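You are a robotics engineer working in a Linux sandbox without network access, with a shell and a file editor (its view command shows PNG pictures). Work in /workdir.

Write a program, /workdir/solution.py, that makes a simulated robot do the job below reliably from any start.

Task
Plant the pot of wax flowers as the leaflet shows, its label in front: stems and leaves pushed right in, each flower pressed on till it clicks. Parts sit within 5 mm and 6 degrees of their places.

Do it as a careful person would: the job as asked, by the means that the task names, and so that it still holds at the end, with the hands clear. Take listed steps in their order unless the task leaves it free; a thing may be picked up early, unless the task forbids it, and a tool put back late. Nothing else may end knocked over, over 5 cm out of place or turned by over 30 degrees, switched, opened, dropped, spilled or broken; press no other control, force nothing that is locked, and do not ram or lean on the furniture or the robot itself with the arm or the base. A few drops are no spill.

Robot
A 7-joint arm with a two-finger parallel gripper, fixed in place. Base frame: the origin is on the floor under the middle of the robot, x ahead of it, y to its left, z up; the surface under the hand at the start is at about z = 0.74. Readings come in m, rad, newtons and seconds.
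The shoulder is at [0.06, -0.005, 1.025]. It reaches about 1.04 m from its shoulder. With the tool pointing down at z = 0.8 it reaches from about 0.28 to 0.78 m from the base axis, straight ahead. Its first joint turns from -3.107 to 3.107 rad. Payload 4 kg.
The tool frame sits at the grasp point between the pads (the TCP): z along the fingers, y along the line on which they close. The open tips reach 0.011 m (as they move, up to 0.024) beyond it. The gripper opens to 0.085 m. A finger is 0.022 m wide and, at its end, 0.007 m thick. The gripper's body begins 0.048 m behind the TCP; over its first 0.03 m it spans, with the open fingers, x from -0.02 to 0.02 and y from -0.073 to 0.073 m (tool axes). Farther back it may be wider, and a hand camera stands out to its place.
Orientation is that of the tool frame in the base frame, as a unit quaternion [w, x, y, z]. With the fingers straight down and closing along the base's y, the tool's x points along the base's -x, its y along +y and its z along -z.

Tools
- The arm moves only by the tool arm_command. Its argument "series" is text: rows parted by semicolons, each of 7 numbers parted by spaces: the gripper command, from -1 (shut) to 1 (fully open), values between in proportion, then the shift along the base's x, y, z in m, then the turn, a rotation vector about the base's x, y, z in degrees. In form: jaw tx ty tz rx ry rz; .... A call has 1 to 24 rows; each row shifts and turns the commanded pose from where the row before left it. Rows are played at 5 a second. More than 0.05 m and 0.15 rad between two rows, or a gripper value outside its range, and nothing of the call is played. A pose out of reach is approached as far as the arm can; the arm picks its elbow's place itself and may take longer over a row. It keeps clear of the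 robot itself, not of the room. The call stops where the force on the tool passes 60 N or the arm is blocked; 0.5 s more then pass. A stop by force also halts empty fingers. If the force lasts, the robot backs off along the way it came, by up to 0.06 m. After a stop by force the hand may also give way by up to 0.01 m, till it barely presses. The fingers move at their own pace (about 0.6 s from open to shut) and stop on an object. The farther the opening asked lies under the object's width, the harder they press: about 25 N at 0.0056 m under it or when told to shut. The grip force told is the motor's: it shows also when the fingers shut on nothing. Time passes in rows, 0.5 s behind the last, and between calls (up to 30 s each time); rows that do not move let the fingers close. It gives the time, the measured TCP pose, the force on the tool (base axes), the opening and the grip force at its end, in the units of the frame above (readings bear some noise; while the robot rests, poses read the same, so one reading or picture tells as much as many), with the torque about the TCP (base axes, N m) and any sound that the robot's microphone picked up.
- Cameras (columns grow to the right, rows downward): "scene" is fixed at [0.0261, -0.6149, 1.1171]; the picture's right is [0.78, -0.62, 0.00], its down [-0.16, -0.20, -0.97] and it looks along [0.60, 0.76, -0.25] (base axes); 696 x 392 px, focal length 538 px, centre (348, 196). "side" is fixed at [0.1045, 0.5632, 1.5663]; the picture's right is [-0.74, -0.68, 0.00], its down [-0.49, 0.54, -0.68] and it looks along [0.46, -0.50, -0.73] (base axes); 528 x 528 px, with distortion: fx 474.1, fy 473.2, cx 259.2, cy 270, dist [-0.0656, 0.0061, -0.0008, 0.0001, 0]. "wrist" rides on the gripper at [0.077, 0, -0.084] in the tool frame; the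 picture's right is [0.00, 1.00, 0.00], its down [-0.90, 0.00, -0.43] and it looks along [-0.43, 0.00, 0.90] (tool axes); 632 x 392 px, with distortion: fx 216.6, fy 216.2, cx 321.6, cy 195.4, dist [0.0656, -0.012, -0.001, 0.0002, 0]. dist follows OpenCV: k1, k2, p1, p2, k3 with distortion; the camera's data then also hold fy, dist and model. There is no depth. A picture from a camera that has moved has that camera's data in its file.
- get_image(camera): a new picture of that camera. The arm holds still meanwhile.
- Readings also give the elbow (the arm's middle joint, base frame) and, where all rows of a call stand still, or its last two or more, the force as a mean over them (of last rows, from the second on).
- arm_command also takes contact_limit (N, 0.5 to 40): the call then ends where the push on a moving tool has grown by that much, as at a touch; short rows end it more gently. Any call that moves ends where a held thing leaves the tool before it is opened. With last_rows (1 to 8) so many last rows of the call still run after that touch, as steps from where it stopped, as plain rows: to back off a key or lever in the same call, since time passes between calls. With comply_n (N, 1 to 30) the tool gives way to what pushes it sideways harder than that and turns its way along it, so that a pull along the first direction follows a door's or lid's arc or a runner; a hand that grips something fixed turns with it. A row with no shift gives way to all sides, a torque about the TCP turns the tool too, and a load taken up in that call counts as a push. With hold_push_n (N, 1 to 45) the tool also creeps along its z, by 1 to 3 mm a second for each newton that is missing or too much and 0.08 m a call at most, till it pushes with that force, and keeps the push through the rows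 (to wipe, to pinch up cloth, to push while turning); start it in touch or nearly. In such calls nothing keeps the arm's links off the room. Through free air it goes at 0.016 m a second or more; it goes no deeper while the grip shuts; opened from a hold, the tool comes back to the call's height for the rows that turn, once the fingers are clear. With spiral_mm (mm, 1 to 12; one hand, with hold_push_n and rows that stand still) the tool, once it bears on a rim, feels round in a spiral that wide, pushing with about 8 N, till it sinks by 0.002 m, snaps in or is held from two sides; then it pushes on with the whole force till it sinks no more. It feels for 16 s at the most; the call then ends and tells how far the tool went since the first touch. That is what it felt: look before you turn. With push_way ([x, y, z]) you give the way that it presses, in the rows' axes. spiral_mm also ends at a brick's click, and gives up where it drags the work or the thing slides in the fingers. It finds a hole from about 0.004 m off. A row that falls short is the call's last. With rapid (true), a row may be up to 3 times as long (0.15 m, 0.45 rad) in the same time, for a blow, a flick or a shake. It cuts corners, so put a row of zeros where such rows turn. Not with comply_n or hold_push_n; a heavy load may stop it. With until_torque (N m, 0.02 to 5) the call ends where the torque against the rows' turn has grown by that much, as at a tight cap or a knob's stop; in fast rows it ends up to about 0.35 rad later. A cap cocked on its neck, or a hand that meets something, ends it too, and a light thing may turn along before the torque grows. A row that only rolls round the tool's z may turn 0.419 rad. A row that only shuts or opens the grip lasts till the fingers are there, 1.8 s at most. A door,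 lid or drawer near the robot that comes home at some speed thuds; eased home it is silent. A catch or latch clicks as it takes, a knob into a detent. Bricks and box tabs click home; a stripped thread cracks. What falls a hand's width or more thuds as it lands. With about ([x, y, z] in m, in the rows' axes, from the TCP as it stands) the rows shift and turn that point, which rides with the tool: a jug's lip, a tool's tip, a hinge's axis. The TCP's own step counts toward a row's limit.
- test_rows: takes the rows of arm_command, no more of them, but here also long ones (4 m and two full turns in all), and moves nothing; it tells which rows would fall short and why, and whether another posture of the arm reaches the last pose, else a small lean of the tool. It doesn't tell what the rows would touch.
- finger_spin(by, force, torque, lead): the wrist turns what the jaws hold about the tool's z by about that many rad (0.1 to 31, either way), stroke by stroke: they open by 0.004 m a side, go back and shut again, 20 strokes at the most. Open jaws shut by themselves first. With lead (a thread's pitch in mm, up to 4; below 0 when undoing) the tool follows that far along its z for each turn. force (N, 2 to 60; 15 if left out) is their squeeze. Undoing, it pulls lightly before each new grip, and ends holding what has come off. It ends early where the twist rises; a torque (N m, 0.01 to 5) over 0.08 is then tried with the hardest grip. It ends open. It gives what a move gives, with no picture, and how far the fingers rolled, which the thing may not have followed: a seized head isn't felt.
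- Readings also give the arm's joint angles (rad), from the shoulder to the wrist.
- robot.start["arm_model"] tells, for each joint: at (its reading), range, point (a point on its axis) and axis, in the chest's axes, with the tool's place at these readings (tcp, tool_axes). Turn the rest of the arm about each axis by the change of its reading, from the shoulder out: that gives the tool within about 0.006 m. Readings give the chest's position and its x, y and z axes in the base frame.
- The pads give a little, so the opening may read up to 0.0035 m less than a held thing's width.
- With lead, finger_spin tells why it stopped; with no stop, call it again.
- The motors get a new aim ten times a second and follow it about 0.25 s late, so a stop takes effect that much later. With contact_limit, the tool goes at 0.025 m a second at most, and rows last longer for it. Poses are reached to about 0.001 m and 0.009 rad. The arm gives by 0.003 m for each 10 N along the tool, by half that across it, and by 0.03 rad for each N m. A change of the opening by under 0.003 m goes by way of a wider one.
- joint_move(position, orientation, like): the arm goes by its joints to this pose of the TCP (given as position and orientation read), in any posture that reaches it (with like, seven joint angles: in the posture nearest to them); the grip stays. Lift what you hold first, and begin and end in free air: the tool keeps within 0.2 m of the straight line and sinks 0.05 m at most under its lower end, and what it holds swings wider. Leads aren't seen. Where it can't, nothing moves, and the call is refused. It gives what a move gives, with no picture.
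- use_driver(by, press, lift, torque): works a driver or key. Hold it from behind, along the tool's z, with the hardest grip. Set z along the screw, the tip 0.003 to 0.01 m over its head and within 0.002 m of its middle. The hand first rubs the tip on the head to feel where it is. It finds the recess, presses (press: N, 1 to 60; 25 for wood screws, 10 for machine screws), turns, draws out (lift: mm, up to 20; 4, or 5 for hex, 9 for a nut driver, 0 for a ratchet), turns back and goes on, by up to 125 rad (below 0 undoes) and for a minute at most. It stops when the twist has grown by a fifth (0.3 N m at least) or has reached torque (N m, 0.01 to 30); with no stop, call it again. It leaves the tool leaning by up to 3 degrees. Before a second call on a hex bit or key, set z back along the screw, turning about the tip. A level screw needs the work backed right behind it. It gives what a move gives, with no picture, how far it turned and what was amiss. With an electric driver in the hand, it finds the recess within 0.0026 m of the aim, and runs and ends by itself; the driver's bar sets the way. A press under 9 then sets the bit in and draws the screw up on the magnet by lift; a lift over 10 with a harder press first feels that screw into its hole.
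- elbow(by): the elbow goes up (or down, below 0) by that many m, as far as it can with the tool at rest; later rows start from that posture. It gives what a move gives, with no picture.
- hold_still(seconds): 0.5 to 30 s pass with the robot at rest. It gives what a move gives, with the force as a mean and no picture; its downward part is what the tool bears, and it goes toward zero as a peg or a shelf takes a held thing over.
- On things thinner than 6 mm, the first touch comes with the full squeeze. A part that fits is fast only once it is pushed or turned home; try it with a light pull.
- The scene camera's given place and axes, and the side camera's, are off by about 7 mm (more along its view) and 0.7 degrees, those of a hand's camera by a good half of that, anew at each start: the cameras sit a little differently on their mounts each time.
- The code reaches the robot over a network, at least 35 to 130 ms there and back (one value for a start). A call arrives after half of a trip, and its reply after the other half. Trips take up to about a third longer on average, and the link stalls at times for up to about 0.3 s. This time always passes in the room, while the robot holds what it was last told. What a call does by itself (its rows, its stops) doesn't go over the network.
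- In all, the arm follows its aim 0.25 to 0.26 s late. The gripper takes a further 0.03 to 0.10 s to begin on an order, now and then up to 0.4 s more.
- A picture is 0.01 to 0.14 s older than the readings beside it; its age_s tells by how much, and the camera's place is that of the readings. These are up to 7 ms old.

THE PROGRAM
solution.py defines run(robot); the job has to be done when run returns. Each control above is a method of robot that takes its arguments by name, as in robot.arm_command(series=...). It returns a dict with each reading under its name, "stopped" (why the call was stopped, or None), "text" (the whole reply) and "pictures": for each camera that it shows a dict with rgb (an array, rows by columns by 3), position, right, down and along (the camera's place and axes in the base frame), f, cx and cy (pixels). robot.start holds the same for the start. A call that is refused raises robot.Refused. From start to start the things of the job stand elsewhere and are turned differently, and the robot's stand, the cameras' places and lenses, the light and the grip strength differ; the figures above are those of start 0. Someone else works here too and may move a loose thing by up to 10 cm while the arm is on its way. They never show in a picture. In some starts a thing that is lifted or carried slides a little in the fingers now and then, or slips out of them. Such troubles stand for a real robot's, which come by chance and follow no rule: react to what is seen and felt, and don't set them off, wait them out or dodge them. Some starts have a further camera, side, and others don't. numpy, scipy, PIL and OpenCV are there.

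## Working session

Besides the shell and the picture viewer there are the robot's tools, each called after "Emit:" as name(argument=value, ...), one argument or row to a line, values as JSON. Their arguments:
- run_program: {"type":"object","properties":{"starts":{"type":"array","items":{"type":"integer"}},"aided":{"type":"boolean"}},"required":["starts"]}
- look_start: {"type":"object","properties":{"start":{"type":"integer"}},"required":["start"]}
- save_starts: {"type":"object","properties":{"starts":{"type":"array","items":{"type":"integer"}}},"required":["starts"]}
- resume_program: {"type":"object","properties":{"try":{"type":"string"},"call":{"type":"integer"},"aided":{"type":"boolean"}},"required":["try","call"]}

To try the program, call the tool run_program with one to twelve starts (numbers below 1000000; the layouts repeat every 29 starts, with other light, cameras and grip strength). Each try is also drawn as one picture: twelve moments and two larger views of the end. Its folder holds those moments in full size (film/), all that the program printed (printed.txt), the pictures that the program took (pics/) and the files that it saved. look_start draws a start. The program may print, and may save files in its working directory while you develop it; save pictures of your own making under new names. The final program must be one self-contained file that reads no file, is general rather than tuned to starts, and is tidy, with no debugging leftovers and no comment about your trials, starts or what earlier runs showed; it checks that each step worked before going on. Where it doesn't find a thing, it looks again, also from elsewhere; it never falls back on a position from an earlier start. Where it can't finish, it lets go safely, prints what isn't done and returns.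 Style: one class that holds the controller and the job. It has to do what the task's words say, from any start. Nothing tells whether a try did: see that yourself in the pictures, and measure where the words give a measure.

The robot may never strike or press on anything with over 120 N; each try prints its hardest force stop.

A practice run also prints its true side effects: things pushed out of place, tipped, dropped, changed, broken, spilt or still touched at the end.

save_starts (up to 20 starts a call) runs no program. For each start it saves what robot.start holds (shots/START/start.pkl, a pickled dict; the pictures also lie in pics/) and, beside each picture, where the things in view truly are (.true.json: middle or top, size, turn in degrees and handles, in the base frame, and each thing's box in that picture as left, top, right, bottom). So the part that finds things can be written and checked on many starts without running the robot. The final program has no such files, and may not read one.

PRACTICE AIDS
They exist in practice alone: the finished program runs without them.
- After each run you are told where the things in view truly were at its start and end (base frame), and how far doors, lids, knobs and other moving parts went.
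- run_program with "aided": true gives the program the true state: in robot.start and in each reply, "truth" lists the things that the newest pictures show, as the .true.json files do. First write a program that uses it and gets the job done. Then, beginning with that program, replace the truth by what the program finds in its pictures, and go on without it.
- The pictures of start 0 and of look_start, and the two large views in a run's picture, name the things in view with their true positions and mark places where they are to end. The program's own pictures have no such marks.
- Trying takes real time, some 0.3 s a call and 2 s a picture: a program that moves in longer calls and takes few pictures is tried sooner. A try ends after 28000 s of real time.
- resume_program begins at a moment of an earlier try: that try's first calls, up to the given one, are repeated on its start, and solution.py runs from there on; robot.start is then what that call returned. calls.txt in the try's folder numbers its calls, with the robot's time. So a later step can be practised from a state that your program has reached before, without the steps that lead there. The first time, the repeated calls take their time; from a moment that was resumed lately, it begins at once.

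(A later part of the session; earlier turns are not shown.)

```bash
cd /workdir; wc -l src/*; cat src/a_head.py
```

```text
  202 src/a_head.py
  141 src/b_arm.py
  263 src/c_plan.py
  727 src/d_see.py
  281 src/e_job.py
 1614 total
"""Plants the pot of wax flowers as its leaflet shows, guided by the wrist camera.

Lengths are in metres and angles in radians. A part is described by its foot
(the end that goes into a socket or onto a stem) and its axis (foot to top).
A hold is the same pair, given in the tool frame.
"""
from itertools import product
from types import SimpleNamespace

import cv2
import numpy as np
from scipy.ndimage import binary_fill_holes, map_coordinates
from scipy.spatial import cKDTree
from scipy.spatial.distance import cdist
from scipy.spatial.transform import Rotation

DEG = np.pi / 180
UP = np.array([0.0, 0.0, 1.0])
ACROSS = np.array([0.0, 1.0, 0.0])
SHIFTS, TURNS = np.eye(12)[:3], np.eye(12)[3:6]
MOUNT_ERRORS = np.eye(12)[6:] * np.repeat([[0.004], [0.007]], 3, axis=0)

# The leaflet's steps; left and right are as seen when facing the label.
STEPS = [
    ("long stem", "centre"),
    ("medium stem", "back left"), ("medium stem", "back right"),
    ("short stem", "front left"), ("short stem", "front right"),
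    ("blue head", "front right"), ("pink head", "front left"),
    ("white head", "back right"), ("orange head", "back left"),
    ("red head", "centre"),
    ("leaf", "left"), ("leaf", "right"),
]

# Bearing from the pot's right, distance from its middle, outward tilt.
SOCKETS = {
    "centre": (0.0, 0.0, 0.0),
    "right": (0.0, 0.042, 25 * DEG),
    "back right": (45 * DEG, 0.028, 14 * DEG),
    "back left": (135 * DEG, 0.028, 14 * DEG),
    "left": (180 * DEG, 0.042, 25 * DEG),
    "front left": (225 * DEG, 0.028, 14 * DEG),
    "front right": (315 * DEG, 0.028, 14 * DEG),
}
POT_HEIGHT, RIM_OUTER, RIM_INNER, RING = 0.0733, 0.060, 0.0537, 0.0064
SOIL_DEPTH, SOCKET_DEPTH, PEG, HOLDER_FLOOR = 0.0053, 0.0315, 0.006, 0.006
LEAFLET, HOLDER, BOX_HEIGHT = (0.42, 0.193, 0.265), (0.2, 0.105, 0.032), 0.09    # width, depth, height
ROD, COLLAR, PETALS, BASE, BASE_HEIGHT = 0.003, 0.0065, 0.0225, 0.012, 0.009
# The petals of each head: distances from its foot, with their radius there.
PETAL_SHAPE = {"red head": ((0.009, 0.011), (0.026, 0.02), (0.035, 0.014)),
               "pink head": ((0.01, 0.0165), (0.017, 0.021), (0.02, 0.02), (0.028, 0.007)),
               "orange head": ((0.012, 0.017), (0.017, 0.0195), (0.022, 0.016), (0.03, 0.003)),
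               "blue head": ((0.0095, 0.0145), (0.0205, 0.0215), (0.023, 0.005)),
               "white head": ((0.011, 0.013), (0.015, 0.023), (0.019, 0.018))}

# A stem's collar and peg, likewise, from its top.
COLLAR_SHAPE = ((-0.023, 0.0026), (-0.0156, 0.0061), (-0.0052, 0.0061))
PEG_SHAPE = ((-0.006, 0.0019), (0.0, 0.0019))

# Length of each part, and how far from its foot it is gripped.
LENGTH = {"long stem": 0.156, "medium stem": 0.121, "short stem": 0.086, "leaf": 0.118,
          "red head": 0.039, "pink head": 0.030, "orange head": 0.030,
          "blue head": 0.024, "white head": 0.020}
GRIP_AT = {"long stem": 0.143, "medium stem": 0.108, "short stem": 0.073, "leaf": 0.058,
           "red head": 0.024, "pink head": 0.019, "orange head": 0.019,
           "blue head": 0.018, "white head": 0.017}

# By family: width where it is gripped, and the jaws' opening to take it and to let it go.
WIDTH = {"stem": 0.013, "head": 0.045, "leaf": 0.006}
TAKING = {"stem": 0.026, "head": 0.062, "leaf": 0.018}
LEAVING = {"stem": 0.022, "head": 0.054, "leaf": 0.014}
RESTING = {"stem": 0.005, "head": PETALS, "leaf": 0.005}    # height of its middle when it lies
LEAF_SHORT = 0.015                                          # a leaf is first set in only this far from home
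BLADE_AT, BLADE_SIZE = 0.092, np.array([0.016, 0.005, 0.026])
# Where to try next when a part does not go in.
NUDGES = 0.002 * np.array([[0, 0, 0], [0, 0, 0], [1, 0, 0], [-1, 0, 0], [0, 1, 0], [0, -1, 0]])

# Hue and strength of each colour, in the plane of log(red / green) and log(blue / green).
TINTS = {"red head": (9 * DEG, 1.4), "pink head": (27 * DEG, 0.55), "orange head": (-45 * DEG, 0.67),
         "blue head": (138 * DEG, 0.58), "clay": (-33 * DEG, 0.6), "wood": (-59 * DEG, 0.3)}

# Rows of views over the table: distance from the robot, pitch, bearings from the pot (in degrees).
SURVEY = ((0.55, 104, (39, 13, -13, -39)), (0.66, 86, (-39, -13, 13, 39)), (0.36, 88, (42, 14, -14, -42)))
CAMERA_AT = np.array([0.077, 0.0, -0.084])
CAMERA_PITCH = 25.5 * DEG
REACHES = (5, 2.5, 1.5, 1)                                  # pixels within which edges are sought, pass by pass
WIDE_REACHES = (10,) + REACHES
CELL, CELLS = 0.003, 440                                    # the grid on which the table is mapped


def unit(vector):
    return np.asarray(vector, float) / np.linalg.norm(vector)


def level(bearing):
    """The horizontal direction with this bearing."""
    return np.array([np.cos(bearing), np.sin(bearing), 0.0])


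def turn(rotation_vector):
    return cv2.Rodrigues(np.asarray(rotation_vector, float))[0]


def wrap(angle):
    return (angle + np.pi) % (2 * np.pi) - np.pi


def frame(z, y):
    """Axes (as columns) with this z, and y as near as can be to the one given."""
    z = unit(z)
    y = unit(y - z * (y @ z))
    return np.column_stack([np.cross(y, z), y, z])


def pivot(arm, way):
    """Shift and turn of a body that turns about way through the point at arm from its origin."""
    return np.r_[np.cross(arm, way), way]


def circle(centre, axis, radius, count):
    axes = frame(axis, np.array([0.31, 0.95, 0.02]))
    angles = np.arange(count) * 2 * np.pi / count
    return centre + radius * np.c_[np.cos(angles), np.sin(angles)] @ axes[:, :2].T


def ramp(values, low, high):
    """0 at low, 1 at high, and even in between."""
    return np.clip((values - low) / (high - low), 0, 1)


def blur(picture, sigma):
    return cv2.GaussianBlur(picture, (0, 0), sigma)


def disc(radius):
    """A round kernel on the grid."""
    reach = int(radius / CELL)
    return (np.hypot(*np.mgrid[-reach:reach + 1, -reach:reach + 1]) * CELL <= radius).astype(np.uint8)


def ring_mean(plan, inner, outer):
    """For each cell of a plan, the mean over a ring around it."""
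    kernel = disc(outer).astype(np.float32)
    cv2.circle(kernel, (len(kernel) // 2,) * 2, int(inner / CELL), 0, -1)
    return cv2.filter2D(plan, -1, kernel / kernel.sum())


def summit(plan):
    return np.unravel_index(plan.argmax(), plan.shape)


def sample(picture, pixels):
    """A picture's values at these pixels; 0 outside it."""
    return map_coordinates(picture, [pixels[..., 1], pixels[..., 0]], order=1, output=np.float32)


def family(kind):
    return kind.split()[-1]


def loose_part(kind, foot, axis, steady=False):
    """A steady part is known to stand or lie squarely; any other keeps the close views that fix its pose."""
    return SimpleNamespace(kind=kind, foot=foot, axis=axis, steady=steady, views=[])


def stem_step(name):
    """The step that plants the stem in this socket."""
    return next(step for step in STEPS if step[1] == name)


class Setback(Exception):
    """A step did not go as planned."""


class Florist:
    """The controller and the job."""

    def __init__(self, robot):
        self.robot = robot
        self.state = robot.start
        model = robot.start["arm_model"]
        joints = np.vstack([np.array(model["point"])[[1, 3, 5]], model["tcp"]])
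        self.links = np.linalg.norm(np.diff(joints, axis=0), axis=1)
        self.shoulder = np.r_[model["point"][0][:2], joints[0, 2]] + robot.start["chest position"]
        self.limits = np.array(model["range"]).T
        self.opening = robot.start["width"]
        self.mount = np.zeros(6)        # wrist camera's error: shift and turn
        self.mount_doubt = 1.0
        self.white = np.full(3, 150.0)  # colour of the table
        self.corner = None              # of the grid
        self.table = 0.74
        self.pot = None                 # middle of the rim
        self.home = None                # where the pot belongs
        self.pot_yaw = 0.0              # bearing of the pot's right-hand side
        self.backdrop = self.holder = np.empty((0, 4))    # leaflet and boxes, stem holder: as spheres
        self.field = None               # the cells of the grid where parts can be
        self.bare = np.empty((0, 3))    # points of open table
        self.loose = []
        self.planted = []
        self.held = None
        self.clicks = self.surveys = 0
        self.pot_lost = self.stale = True    # whether the pot, and whether anything, has to be looked for
```

```bash
cd /workdir; cat src/b_arm.py src/c_plan.py
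```

```text
    # ------------------------------------------------------------------ the arm

    @property
    def tcp(self):
        return np.array(self.state["position"], float)

    @property
    def axes(self):
        return Rotation.from_quat(np.roll(self.state["orientation"], -1)).as_matrix()

    @property
    def joints(self):
        return np.array(self.state["joint angles"], float)

    def outward(self, point):
        """Bearing of a point from the arm's first joint."""
        return np.arctan2(point[1] - self.shoulder[1], point[0] - self.shoulder[0])

    def forward(self, joints):
        """Tool pose at these joint angles."""
        axes, place = np.eye(3), self.shoulder
        for roll, pitch, link in zip(joints[:6:2] * [1, -1, -1], joints[1::2], self.links):
            axes = axes @ turn(UP * roll) @ turn(ACROSS * pitch)
            place = place + axes[:, 2] * link
        return place, axes @ turn(UP * (np.pi - joints[6]))

    def inverse(self, place, axes, wrist):
        """Joint angles with the elbow up and the wrist bent to that side (+1, -1), or None."""
        upper, fore, hand = self.links
        reach = place - axes[:, 2] * hand - self.shoulder
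        bend = (reach @ reach - upper ** 2 - fore ** 2) / (2 * upper * fore)
        if abs(bend) > 0.97:
            return None
        base, elbow = np.arctan2(reach[1], reach[0]), np.arccos(bend)
        shoulder = (np.arctan2(np.hypot(*reach[:2]), reach[2])
                    - np.arctan2(fore * np.sin(elbow), upper + fore * bend))
        rest = (turn(UP * base) @ turn(ACROSS * (shoulder + elbow))).T @ axes * [-1, -1, 1]
        joints = np.array([base, shoulder, 0.0, elbow,
                           -np.arctan2(wrist * rest[1, 2], wrist * rest[0, 2]),
                           wrist * np.arccos(np.clip(rest[2, 2], -1, 1)),
                           -np.arctan2(wrist * rest[2, 1], -wrist * rest[2, 0])])
        return joints if self.play(joints) > 0.05 else None

    def play(self, joints):
        """How far the nearest joint is from its limit."""
        return min((joints - self.limits[0]).min(), (self.limits[1] - joints).min())

    def take(self, reply):
        """Keeps a reply's readings and counts the clicks heard."""
        self.state = reply
        self.clicks += any(line.startswith("heard") and ("snap" in line or "click" in line)
                           for line in reply["text"].splitlines())

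    def command(self, rows, **options):
        """Plays rows of (shift, turn) at the present opening."""
        jaw = np.clip(self.opening / 0.0425 - 1, -1, 1)
        series = ";".join(" ".join(f"{v:.5f}" for v in (jaw, *row[:3], *row[3:] / DEG))
                          for row in np.asarray(rows, float))
        self.take(self.robot.arm_command(series=series, **options))

    def grip(self, opening):
        self.opening = opening
        self.command(np.zeros((1, 6)))

    def slide(self, place, axes=None, step=0.02, **options):
        """Moves the tool in a straight line; tells whether it went all the way."""
        twist = np.zeros(3) if axes is None else Rotation.from_matrix(axes @ self.axes.T).as_rotvec()
        shift = place - self.tcp
        count = int(max(np.linalg.norm(shift) / step, np.linalg.norm(twist) / 0.1)) + 1
        for done in range(0, count, 24):
            self.command([np.r_[shift, twist] / count] * min(24, count - done), **options)
            if self.state["stopped"]:
                return False
        return True

    def settle(self, place, axes, within=0.002):
        """Slides to a pose in free air and corrects what error is left at the working end."""
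        end = np.zeros(3) if self.held is None else self.held.foot
        for _ in range(3):
            self.slide(place, axes)
            error = np.linalg.norm(self.tcp - place + (self.axes - axes) @ end)
            if error < within:
                return
        if error > 0.004:
            raise Setback("the arm did not get to its place")

    def swing(self, goal):
        """Moves by the joints, in legs short enough to stay near the checked path."""
        start = self.joints
        legs = list(np.linspace(start, goal, int(np.abs(goal - start)[:6].max() / 0.8) + 2)[1:])
        while legs:
            place, axes = self.forward(legs[0])
            try:
                self.take(self.robot.joint_move(
                    position=place.tolist(), like=legs[0].tolist(),
                    orientation=np.roll(Rotation.from_matrix(axes).as_quat(), 1).tolist()))
            except self.robot.Refused:
                if np.abs(legs[0] - self.joints).max() < 0.05:
                    raise Setback("a move was refused")
                legs.insert(0, (self.joints + legs[0]) / 2)
                continue
            if np.linalg.norm(self.tcp - place) > 0.02:
                raise Setback("the arm was stopped on its way")
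            legs.pop(0)

    def lifted(self, joints, height):
        """The posture with the tool that much higher, drawn in where it would be out of reach."""
        place, axes = self.forward(joints)
        for pull in (0.0, 0.03, 0.06, 0.1, 0.15, -0.05, -0.1) if height > 0 else ():
            higher = self.inverse(place + UP * height - level(self.outward(place)) * pull,
                                  axes, np.sign(joints[5]))
            if higher is not None and np.abs(higher - joints).max() < 1.5:
                return higher
        return joints

    def travel(self, goal):
        """Goes to a posture, rising on the way as far as it takes to keep clear of everything."""
        things, start = self.obstacles(), self.joints

        def room(first, last):
            count = int(np.abs(last - first).max() / 0.04) + 2
            return min(self.clearance(*self.forward(joints), self.opening, things, self.held)
                       for joints in np.linspace(first, last, min(count, 40)))

        heights = (0.0, 0.06, 0.12, 0.2)
        ups, downs = ([self.lifted(end, h) for h in heights] for end in (start, goal))
        leave, arrive = [room(start, up) for up in ups], [room(down, goal) for down in downs]
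        best, route = -np.inf, None
        for i, j in sorted(product(range(len(heights)), repeat=2), key=sum):
            margin = min(leave[i] - 0.7 * min(leave[0], 0.03), arrive[j] - 0.7 * min(arrive[0], 0.03),
                         room(ups[i], downs[j]) - 0.04)
            if margin > best:
                best, route = margin, (ups[i], downs[j], goal)
            if margin >= 0:
                break
        if best < -0.032:
            raise Setback("no free way was found")
        for joints in route:
            if np.abs(joints - self.joints).max() > 0.02:
                self.swing(joints)

    # ------------------------------------------------------- shapes and clearance

    @staticmethod
    def finger_reach(opening):
        """How far the fingertips stand beyond the TCP."""
        return np.sqrt(0.0594 ** 2 - (opening / 2 - 0.005) ** 2) - 0.0354

    def hand_boxes(self, opening):
        """The hand as boxes in the tool frame: their low and their high corners."""
        tip, side = self.finger_reach(opening), opening / 2
        finger = [(0.011, side, side + 0.008, tip - 0.006, tip),
                  (0.011, side, side + 0.013, tip - 0.037, tip - 0.006),
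                  (0.0135, side, side + 0.022, tip - 0.046, tip - 0.037),
                  (0.02, side - 0.002, side + 0.031, tip - 0.06, tip - 0.042),
                  (0.02, side - 0.01, max(0.047, side + 0.031), -0.05, tip - 0.058),
                  (0.02, 0.0, 0.063 + 0.24 * side, -0.095, -0.05)]
        boxes = [(-x, x, *sorted((sign * inner, sign * outer)), low, high)
                 for x, inner, outer, low, high in finger for sign in (1, -1)]
        boxes += [(-0.055, 0.038, -0.038, 0.038, -0.14, -0.08), (0.03, 0.098, -0.022, 0.022, -0.118, -0.083),
                  (0.0, 0.08, -0.045, 0.045, -0.168, -0.138), (-0.046, 0.046, -0.046, 0.046, -0.36, -0.14)]
        return np.array(boxes)[:, ::2], np.array(boxes)[:, 1::2]

    def socket(self, name):
        """Mouth and axis of a socket."""
        bearing, distance, tilt = SOCKETS[name]
        out = level(self.pot_yaw + bearing)
        return self.pot + out * distance, out * np.sin(tilt) + UP * np.cos(tilt)

    def seat(self, kind, name):
        """Foot and axis of a part once it is home."""
        mouth, axis = self.socket(name)
        foot = mouth - axis * SOCKET_DEPTH
        if family(kind) == "head":
            foot = foot + axis * (LENGTH[stem_step(name)[0]] - PEG)
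        return foot, axis

    @staticmethod
    def spheres(kind, foot, axis):
        """A part as spheres: rows of x, y, z and radius."""
        length = LENGTH[kind]
        if family(kind) == "head":
            rings = [np.c_[circle(foot + axis * height, axis, radius, 12), np.full(12, 0.006)]
                     for height, radius in ((0.006, 0.006), (0.6 * length, 0.017), (length - 0.006, 0.015))]
            return np.vstack(rings)
        along = np.arange(0.003, length, 0.006)
        if kind == "leaf":
            radii = np.maximum(ROD, 0.016 * np.sqrt(np.clip(1 - ((along - BLADE_AT) / 0.025) ** 2, 0, 1)))
        else:
            radii = np.where(abs(along - GRIP_AT[kind]) < 0.008, COLLAR, ROD)
        return np.c_[foot + np.outer(along, axis), radii]

    def parts(self, *ignored):
        """The loose and the planted parts as spheres, but for the given loose parts or steps."""
        things = [self.spheres(part.kind, part.foot, part.axis) for part in self.loose
                  if not any(part is other for other in ignored)]
        things += [self.spheres(step[0], *self.seat(*step)) for step in self.planted if step not in ignored]
        return np.vstack(things + [np.empty((0, 4))])

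    def obstacles(self, *ignored):
        """Everything on the table as spheres, but for the given loose parts or steps."""
        things = [self.backdrop, self.holder, self.parts(*ignored)]
        if self.pot is not None:
            for depth, radius in ((0.004, 0.056), (0.018, 0.056), (0.035, 0.05), (0.055, 0.046),
                                  (0.004, 0.04), (0.004, 0.025), (0.004, 0.01)):
                things.append(np.c_[circle(self.pot - UP * depth, UP, radius, 40), np.full(40, 0.004)])
        return np.vstack(things)

    def clearance(self, place, axes, opening, things, held=None, table=True):
        """Least distance of the hand, and of what it holds, from the things and the table."""
        low, high = self.hand_boxes(opening)
        heights = place[2] + np.minimum(low * axes[2], high * axes[2]).sum(1) - self.table
        room = heights.min() if table else heights[4:].min()
        points = (things[:, :3] - place) @ axes
        near = (np.abs(points - [0.02, 0, -0.1]) < [0.2, 0.14, 0.32]).all(1)
        points, radii = points[near], things[near, 3]
        if not len(points):
            return min(room, 0.06)
        gaps = np.maximum(np.maximum(low[:, None] - points, points - high[:, None]), 0)
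        room = min(room, (np.sqrt((gaps ** 2).sum(2).min(0)) - radii).min())
        if held is not None:
            load = self.spheres(held.kind, held.foot, held.axis)[::2]
            apart = np.linalg.norm(points[:, None] - load[:, :3], axis=2) - load[:, 3] - radii[:, None]
            room = min(room, apart.min(), place[2] + (load[:, :3] @ axes[2] - load[:, 3]).min() - self.table)
        return min(room, 0.06)

    @staticmethod
    def sight(eye, target, things):
        """Least distance of the things from a line of sight."""
        way = target - eye
        share = np.clip((things[:, :3] - eye) @ way / (way @ way), 0, 1 - 0.012 / np.linalg.norm(way))
        return (np.linalg.norm(eye + np.outer(share, way) - things[:, :3], axis=1) - things[:, 3]).min()

    # ------------------------------------------------------------------ planning

    @staticmethod
    def tool_pose(hold, foot, axis, across):
        """Tool pose that gives a held part this foot and axis, the fingers closing along across."""
        axes = frame(axis, across) @ frame(hold.axis, ACROSS).T
        return foot - axes @ hold.foot, axes

    def holding(self, part, lean, across, at):
        """The hold at that distance from the foot, as deep in the fingers as the table allows.

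        The part's foot leans toward the camera by lean.
        """
        axis = -np.array([np.sin(lean), 0.0, np.cos(lean)])
        hold = SimpleNamespace(kind=part.kind, foot=UP * 0.011 - axis * at, axis=axis, at=at)
        place, axes = self.tool_pose(hold, part.foot, part.axis, across)
        tips = place[2] + axes[2, 2] * self.finger_reach(WIDTH[family(part.kind)]) - 0.011 * abs(axes[2, 0])
        hold.foot += axes[2] * min(0.0, tips - self.table)
        return hold

    def approaches(self, hold, foot, axis, sides, way, stations, things, target, shade=None):
        """Rates the straight approaches to a pose, one for each closing direction in sides.

        Stations are pairs of distance back along way and opening; from the last
        one the camera has to see the target.
        """
        things = things[np.linalg.norm(things[:, :3] - foot, axis=1) < 0.45]
        found = []
        for across in sides:
            place, axes = self.tool_pose(hold, foot, axis, across)
            if axes[2, 2] > 0.1:
                continue
            for wrist in (1, -1):
                postures = [self.inverse(place + way * back, axes, wrist) for back, _ in stations]
                if any(joints is None for joints in postures) or np.ptp(postures, axis=0).max() > 1.2:
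                    continue
                room = min(self.clearance(place + way * back, axes, opening, things, table=False)
                           for back, opening in stations)
                if room < 0.001:
                    break
                view = self.sight(place + way * stations[-1][0] + axes @ CAMERA_AT, target, things)
                cost = (4 * max(0, 1 - room / 0.02) ** 2 + 3 * np.clip(1 - view / 0.012, 0, 1)
                        + max(4 * max(0, 0.3 - self.play(q)) + 4 * max(0, 0.4 - abs(q[5]))
                              + 3 * max(0, 0.6 - q[3]) for q in postures))
                found.append(SimpleNamespace(cost=cost, room=room, joints=postures[-1], across=across,
                                             hold=hold, back=stations[-1][0], opening=stations[0][1]))
        return found

    @staticmethod
    def sides(axis, lean):
        """The closing directions to try on a part that stands or lies with this axis."""
        if abs(axis[2]) > 0.9:
            return circle(np.zeros(3), axis, 1.0, 36)
        return [unit(np.cross(UP, axis)) * (1 if lean >= 0 else -1)]

    def reaches(self, hold, foot, axis, things, opening=None):
        """Ways to come down on a loose part in this pose, or to set it down so."""
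        stations = [(back, opening or TAKING[family(hold.kind)]) for back in (0.003, 0.025, 0.05, 0.075)]
        return self.approaches(hold, foot, axis, self.sides(axis, -hold.axis[0]), UP, stations, things,
                               foot + axis * hold.at)

    @staticmethod
    def skewed(part, at, skew):
        """A lying part as it is once fingers that close askew on it have turned it."""
        axis = turn(UP * skew) @ part.axis
        return loose_part(part.kind, part.foot + (part.axis - axis) * at, axis)

    def picks(self, part, things, lean, at, skew=0.0):
        """Ways to take a loose part at that distance from its foot."""
        part = self.skewed(part, at, skew)
        hold = self.holding(part, lean, self.sides(part.axis, lean)[0], at)
        opening = TAKING[family(part.kind)] + 0.022 * abs(skew) + 0.028 * (part.kind == "leaf" and at > 0.07)
        ways = self.reaches(hold, part.foot, part.axis, things, opening)
        for way in ways:
            way.skew = skew
        return ways

    def fittings(self, hold, name):
        """Ways to bring a held part to its seat."""
        foot, axis = self.seat(hold.kind, name)
        if family(hold.kind) == "head":
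            backs, things, target = (0.0, 0.015, 0.03, 0.055), self.obstacles(stem_step(name)), foot
        else:
            backs = (LEAF_SHORT if hold.kind == "leaf" else 0.0, 0.03, 0.045, 0.075)
            things, target = self.obstacles(), self.socket(name)[0] + axis * 0.003
        return self.approaches(hold, foot, axis, circle(np.zeros(3), axis, 1.0, 36), axis,
                               [(back, LEAVING[family(hold.kind)]) for back in backs], things, target)

    def effort(self, goal, start=None):
        """Cost of going to a posture from another, or from the present one."""
        start = self.joints if start is None else start
        return 0.25 * np.abs(goal - start).max() + 0.5 * (goal[5] * start[5] < 0)

    def easiest(self, ways):
        if not ways:
            raise Setback("there is no room for the hand")
        return min(ways, key=lambda way: way.cost + self.effort(way.joints))

    def pairs(self, picks, sequels):
        """Each pick with the cost of it and of its best sequel."""
        return [(pick.cost + self.effort(pick.joints)
                 + min(way.cost + self.effort(way.joints, pick.joints) for way in sequels), pick)
                for pick in picks if sequels]

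    def plan(self, part, name):
        """The best way to pick a part such that it can be fitted in the same hold, or None."""
        if not part.steady:
            return None
        leans, rated = (0, 10, 20, 30, 40) if part.axis[2] > 0.9 else (40, 45, 50), []
        for lean in leans:
            picks = self.picks(part, self.obstacles(part), lean * DEG, GRIP_AT[part.kind])
            if picks:
                rated += [(cost + 0.03 * (lean - leans[0]), pick)
                          for cost, pick in self.pairs(picks, self.fittings(picks[0].hold, name))]
        return min(rated, key=lambda pair: pair[0])[1] if rated else None

    def resting_places(self, part, name, near):
        """Poses on open table that bring a part closer to being fitted, the handiest first."""
        things = self.obstacles(part)
        spots = self.bare[cKDTree(things[:, :2]).query(self.bare[:, :2])[0] > 0.04 + LENGTH[part.kind] / 3]
        spots = spots[np.linalg.norm(spots[:, :2] - self.pot[:2], axis=1) > 0.17]
        awkward = np.abs(np.linalg.norm(spots[:, :2] - self.shoulder[:2], axis=1) - 0.55)
        spots = spots[np.argsort(np.linalg.norm(spots - near, axis=1) + 2 * awkward)]
        for spot, swing in product(spots[:150:6], (0, 45, -45, 90, -90)):
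            axis, height = -level(self.outward(spot) + swing * DEG), RESTING[family(part.kind)]
            if family(part.kind) == "head" and part.axis[2] > -0.5:
                axis, height = UP, LENGTH[part.kind] / 2
            rest = loose_part(part.kind, spot + UP * height - axis * LENGTH[part.kind] / 2, axis,
                              steady=family(part.kind) != "head" or axis[2] > 0.9)
            if not rest.steady or self.plan(rest, name):
                yield rest

    def plan_detour(self, part, name):
        """A pick for a part that cannot be fitted from where it lies, and where to set it down."""
        things, usual, picks = self.obstacles(part), GRIP_AT[part.kind], []
        rod = family(part.kind) != "head"
        places = [usual * share for share in (1, 0.7, 0.45, 0.2)] + [BLADE_AT] * (part.kind == "leaf")
        for at, skew in product(places, np.arange(-2, 3) * 20 * DEG) if rod else [(usual, 0.0)]:
            turned = self.skewed(part, at, skew)
            load = self.spheres(part.kind, turned.foot, turned.axis)
            if skew and (cKDTree(things[:, :3]).query(load[:, :3])[0] - load[:, 3]).min() < 0.008:
                continue
            for lean in range(-150, 151, 15):
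                for way in self.picks(part, things, lean * DEG, at, skew):
                    way.cost += rod * 0.005 * abs(abs(lean) - 90) + 15 * abs(at - usual) + 1.5 * abs(skew)
                    picks.append(way)
        picks = sorted(picks, key=lambda way: way.cost)[:40]
        for rest in self.resting_places(part, name, part.foot) if picks else ():
            rated = [pair for pick in picks
                     for pair in self.pairs([pick], self.reaches(pick.hold, rest.foot, rest.axis, things))]
            if rated:
                return min(rated, key=lambda pair: pair[0])[1], rest
        raise Setback(f"the {part.kind} is out of the hand's reach")

    def camera_pose(self, target, distance, heading, pitch):
        """Tool pose in which the camera looks at a target, along a heading and down by pitch."""
        along = level(heading) * np.cos(pitch) - UP * np.sin(pitch)
        axes = frame(along, level(heading + np.pi / 2)) @ turn(ACROSS * CAMERA_PITCH)
        return target - along * distance - axes @ CAMERA_AT, axes

    def viewpoint(self, target, distance, heading, pitch):
        """Goes where the camera has about this view; tells whether such a place was free."""
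        things = self.obstacles()
        for farther, steeper in ((0, 0), (0.03, 0), (0, 12), (0.06, 0), (0.04, 12), (0.1, 10), (0, -12), (0.05, -20)):
            place, axes = self.camera_pose(target, distance + farther, heading, pitch + steeper * DEG)
            postures = [q for q in (self.inverse(place, axes, 1), self.inverse(place, axes, -1)) if q is not None]
            if postures and self.clearance(place, axes, self.opening, things, self.held) > 0.03:
                self.travel(min(postures, key=self.effort))
                return True
        return False
```

```bash
cd /workdir; cat src/e_job.py; cat aid4.py
```

```text
    # ------------------------------------------------------------------ handling

    def rise(self, height, way=UP):
        """Backs out along a straight line, also when a first try is cut short."""
        goal = self.tcp + way * height
        if not self.slide(goal, step=0.015):
            self.slide(goal, step=0.015)

    def check_grip(self):
        if self.state["width"] < 0.4 * WIDTH[family(self.held.kind)]:
            kind, self.held = self.held.kind, None
            raise Setback(f"the {kind} is not in the hand")

    def pick(self, part, way):
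        """Takes a loose part, looking at it again all the way down."""
        self.grip(way.opening)
        self.travel(way.joints)
        for back in (0.035, 0.008):
            self.track(part)
            taken = self.skewed(part, way.hold.at, way.skew)
            place, axes = self.tool_pose(way.hold, taken.foot, taken.axis, way.across)
            self.settle(place + UP * back, axes)
        lying = part.axis[2] < 0.9
        self.slide(place - UP * 0.003 * lying, axes, step=0.003, contact_limit=2.5)
        if self.tcp[2] - place[2] > 0.005:
            part.steady = False
            raise Setback(f"the fingers met something above the {part.kind}")
        self.track(part)
        taken = self.skewed(part, way.hold.at, way.skew)
        hold = SimpleNamespace(kind=part.kind, at=way.hold.at, axis=unit(taken.axis @ self.axes * [1, 0, 1]),
                               foot=(taken.foot - self.tcp) @ self.axes * [1, 0, 1])
        self.grip(0.0)
        self.loose = [other for other in self.loose if other is not part]
        self.held = hold
        self.check_grip()
        self.remember_hold()
        self.rise(0.075)
        self.check_grip()

    def set_down(self, rest):
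        """Lays the held part on the table."""
        hold = self.held
        way = self.easiest(self.reaches(hold, rest.foot, rest.axis, self.obstacles()))
        self.travel(way.joints)
        self.check_grip()
        place, axes = self.tool_pose(hold, rest.foot, rest.axis, way.across)
        self.slide(place + UP * 0.02, axes, step=0.01, contact_limit=3)
        self.slide(place - UP * 0.012, axes, step=0.003, contact_limit=2)
        self.check_grip()
        self.held = None
        self.grip(max(TAKING[family(hold.kind)], self.state["width"] + 0.012))
        self.rise(0.075)
        self.loose.append(rest)

    def hover(self, name):
        """Brings the held part over its seat, first high enough to find the pot again."""
        way = self.easiest(self.fittings(self.held, name))
        self.travel(self.lifted(way.joints, 0.06))
        self.check_grip()
        self.track_pot()
        self.track_hold()
        way = self.easiest(self.fittings(self.held, name))
        self.travel(way.joints)
        self.check_grip()
        return way

    def press(self, place, axes, way, force, beyond=0.004):
        """Pushes along -way toward a pose till it meets that force; tells how far short it is."""
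        self.slide(place - way * beyond, axes, step=0.004, contact_limit=force)
        self.check_grip()
        return (self.tcp - place) @ way

    def insert(self, name):
        """Sets the held stem or leaf into its socket and lets go."""
        kind = self.held.kind
        way = self.hover(name)
        short = LEAF_SHORT if kind == "leaf" else 0.0
        for miss in NUDGES:
            for gap in (0.015, 0.005):
                self.track_pot()
                self.track_hold()
                foot, axis = self.seat(kind, name)
                place, axes = self.tool_pose(self.held, foot, axis, way.across)
                place += frame(axis, way.across) @ miss
                self.settle(place + axis * (SOCKET_DEPTH + gap), axes)
            for force in (3, 5):
                left = self.press(place + axis * short, axes, axis, force, beyond=0.0 if short else 0.004)
                if left < 0.004:
                    break
            if left < 0.004 and self.is_inside(name):
                break
            self.slide(place + axis * (SOCKET_DEPTH + 0.02), axes, step=0.01)
        else:
            raise Setback(f"the {kind} did not find its socket")
        if not short:
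            self.press(place, axes, axis, 8, beyond=0.008)
        self.held = None
        self.grip(LEAVING[family(kind)])
        self.planted.append((kind, name))
        if short:
            self.rise(0.04, -self.axes[:, 2])
        self.rise(way.back - short, axis)
        return unit(np.cross(axis, way.across))

    def crown(self, name):
        """Presses the held head onto its stem till it clicks, and lets go."""
        kind = self.held.kind
        way = self.hover(name)
        for miss in NUDGES:
            self.track_pot()
            self.track_hold()
            foot, axis = self.seat(kind, name)
            place, axes = self.tool_pose(self.held, self.stem_top(name) - axis * PEG, axis, way.across)
            place += frame(axis, way.across) @ miss
            self.settle(place + axis * (PEG + 0.005), axes)
            clicks = self.clicks
            for force in (4, 8, 14):
                if self.press(place, axes, axis, force, beyond=0.008) > 0.003 or self.clicks > clicks:
                    break
            if self.clicks > clicks:
                break
            self.slide(place + axis * way.back, axes, step=0.01)
        else:
            raise Setback(f"the {kind} did not click")
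        place, axes = self.tool_pose(self.held, foot, axis, way.across)
        self.slide(place + axis * ((self.tcp - place) @ axis), axes)
        self.held = None
        self.grip(LEAVING["head"])
        self.planted.append((kind, name))
        self.rise(way.back, axis)

    def square(self, name, normal):
        """Pinches a leaf's blade, turns it in its socket to face the front, and pushes it home."""
        for _ in range(4):
            foot, axis = self.seat("leaf", name)
            front = level(self.pot_yaw - np.pi / 2)
            normal = normal * np.sign(normal @ front)
            error = np.arctan2(np.cross(normal, front) @ axis, normal @ front)
            things, ways = self.obstacles(("leaf", name)), []
            for lean, share, side in product((0, 10, 20, -10), (0, 0.25, 0.5), (1, -1)):
                along = -np.array([np.sin(lean * DEG), 0.0, np.cos(lean * DEG)])
                hold = SimpleNamespace(kind="leaf", foot=UP * 0.018 - along * 0.104, axis=along)
                opening = 0.02 + 0.022 * abs(np.sin(share * error))
                first, last = (self.approaches(hold, foot, axis, [side * across], axis,
                                               [(back, width) for back in (0.0, 0.02, 0.04, 0.075)],
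                                               things, foot + axis * 0.1)
                               for across, width in ((turn(axis * share * error) @ normal, opening), (front, 0.018)))
                for way, end in product(first, last):
                    if np.abs(way.joints - end.joints).max() < 2:
                        way.cost += end.cost + 0.02 * abs(lean) + 3 * abs(share * error)
                        way.opening, way.end = opening, end.across
                        ways.append(way)
            way = self.easiest(ways)
            self.grip(way.opening)
            self.travel(way.joints)
            place, axes = self.tool_pose(way.hold, foot, axis, way.across)
            self.settle(place + axis * 0.04, axes)
            self.slide(place, axes, step=0.005, contact_limit=4)
            self.grip(0.0)
            self.debug("pinched", name, error)
            place, axes = self.tool_pose(way.hold, foot, axis, way.end)
            self.slide(place + axis * ((self.tcp - place) @ axis), axes)
            self.slide(place - axis * 0.018, axes, step=0.003, contact_limit=4)
            self.debug("pushed", name, (self.tcp - place) @ axis)
            self.grip(0.018)
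            self.rise(0.06, axis)
            normal = self.blade_normal(name)
            if abs(normal @ front) > np.cos(3 * DEG):
                return
        raise Setback(f"the {name} leaf does not face the front")

    def move_pot(self, amount, shift):
        """Turns and shifts the empty pot on the table with the fingertips pressed on its soil."""
        self.grip(0.078)
        over = UP * (self.finger_reach(self.opening) - SOIL_DEPTH)
        things, ways = self.obstacles(), []
        things = things[np.linalg.norm(things[:, :2] - self.pot[:2], axis=1) > RIM_OUTER]
        for side, wrist in product((1, -1), repeat=2):
            axes = frame(-UP, level(self.pot_yaw + side * np.pi / 2))
            joints = self.inverse(self.pot + over + UP * 0.05, axes, wrist)
            room = min(self.clearance(self.pot + over + shift * share, turn(UP * amount * share) @ axes,
                                      self.opening, things) for share in np.linspace(0, 1, 8))
            if joints is not None and abs(joints[6] + amount) < 2.9 and room > 0:
                ways.append(SimpleNamespace(cost=4 * max(0, 1 - room / 0.02), joints=joints, axes=axes))
        way = self.easiest(ways)
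        self.travel(way.joints)
        self.track_pot()
        self.settle(self.pot + over + UP * 0.008, way.axes)
        self.slide(self.pot + over - UP * 0.004, way.axes, step=0.003, contact_limit=3)
        count = int(max(abs(amount) / 0.17, np.linalg.norm(shift) / 0.005)) + 1
        self.command([np.zeros(6)] * 4 + [np.r_[shift, UP * amount] / count] * count, hold_push_n=22)
        self.grip(0.085)
        self.rise(0.07)
        self.pot, self.pot_yaw = self.pot + shift, self.pot_yaw + amount
        self.measure_pot()

    # ------------------------------------------------------------------- the job

    def make_room(self):
        """Moves leaves away from the pot while that is still empty and can itself give way."""
        for leaf in [part for part in self.loose if part.kind == "leaf"]:
            away = (self.pot - leaf.foot - leaf.axis * GRIP_AT["leaf"]) * [1, 1, 0]
            for within in (0.13, 0.1):
                if np.linalg.norm(away) > within:
                    break
                try:
                    if within < 0.13:
                        self.move_pot(0.0, unit(away) * 0.04)
                    self.move_aside(leaf, "left")
                    break
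                except Setback as trouble:
                    print(f"leaf: {trouble}")

    def face_label(self, home):
        """Turns the pot where it stood till its label faces the robot."""
        for _ in range(6):
            error = wrap(np.arctan2(self.pot[1], self.pot[0]) - np.pi / 2 - self.pot_yaw)
            shift = home - self.pot
            if abs(error) < 6 * DEG and np.linalg.norm(shift) < 0.02:
                return
            self.move_pot(np.clip(1.06 * error, -110 * DEG, 110 * DEG), shift * (np.linalg.norm(shift) > 0.02))
        raise Setback("the pot could not be turned")

    def move_aside(self, part, name):
        way, rest = self.plan_detour(part, name)
        self.pick(part, way)
        self.set_down(rest)

    def choose(self, kind, name):
        """The loose part of this kind that is handiest for this socket."""
        if not any(part.kind == kind for part in self.loose):
            self.search(kind)
        return min((part for part in self.loose if part.kind == kind),
                   key=lambda part: np.linalg.norm(part.foot - self.socket(name)[0]) + (not part.steady))

    def carry_out(self, kind, name):
        """One try at a step: fits the part, or lays it where it can be taken better."""
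        part = self.choose(kind, name)
        way = self.plan(part, name)
        if way is None:
            return self.move_aside(part, name)
        self.pick(part, way)
        if family(kind) == "head":
            self.crown(name)
        else:
            normal = self.insert(name)
            if kind == "leaf":
                self.square(name, normal)
        self.verify(kind, name)

    def let_go(self, name):
        """Gets clear of the work and lays down whatever is still in the hand."""
        if self.tcp[2] < self.table + 0.25:
            self.rise(0.06)
        if self.held is not None:
            self.check_grip()
            part = SimpleNamespace(kind=self.held.kind, axis=UP)
            for rest in self.resting_places(part, name, self.tcp):
                if self.reaches(self.held, rest.foot, rest.axis, self.obstacles()):
                    return self.set_down(rest)

    def work(self):
        self.survey()
        home = self.pot
        self.make_room()
        self.face_label(home)
        for step in STEPS:
            for _ in range(8):
                try:
                    self.let_go(step[1]) if self.held is not None else None
                    self.carry_out(*step)
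                except Setback as trouble:
                    print(f"{step[0]}, {step[1]}: {trouble}")
                    self.debug("setback", trouble)
                    self.rise(0.05)
                if step in self.planted:
                    break
            else:
                raise Setback(f"the {step[0]} could not be fitted")
        self.travel(self.lifted(self.joints, 0.1))cat: aid4.py: No such file or directory
```

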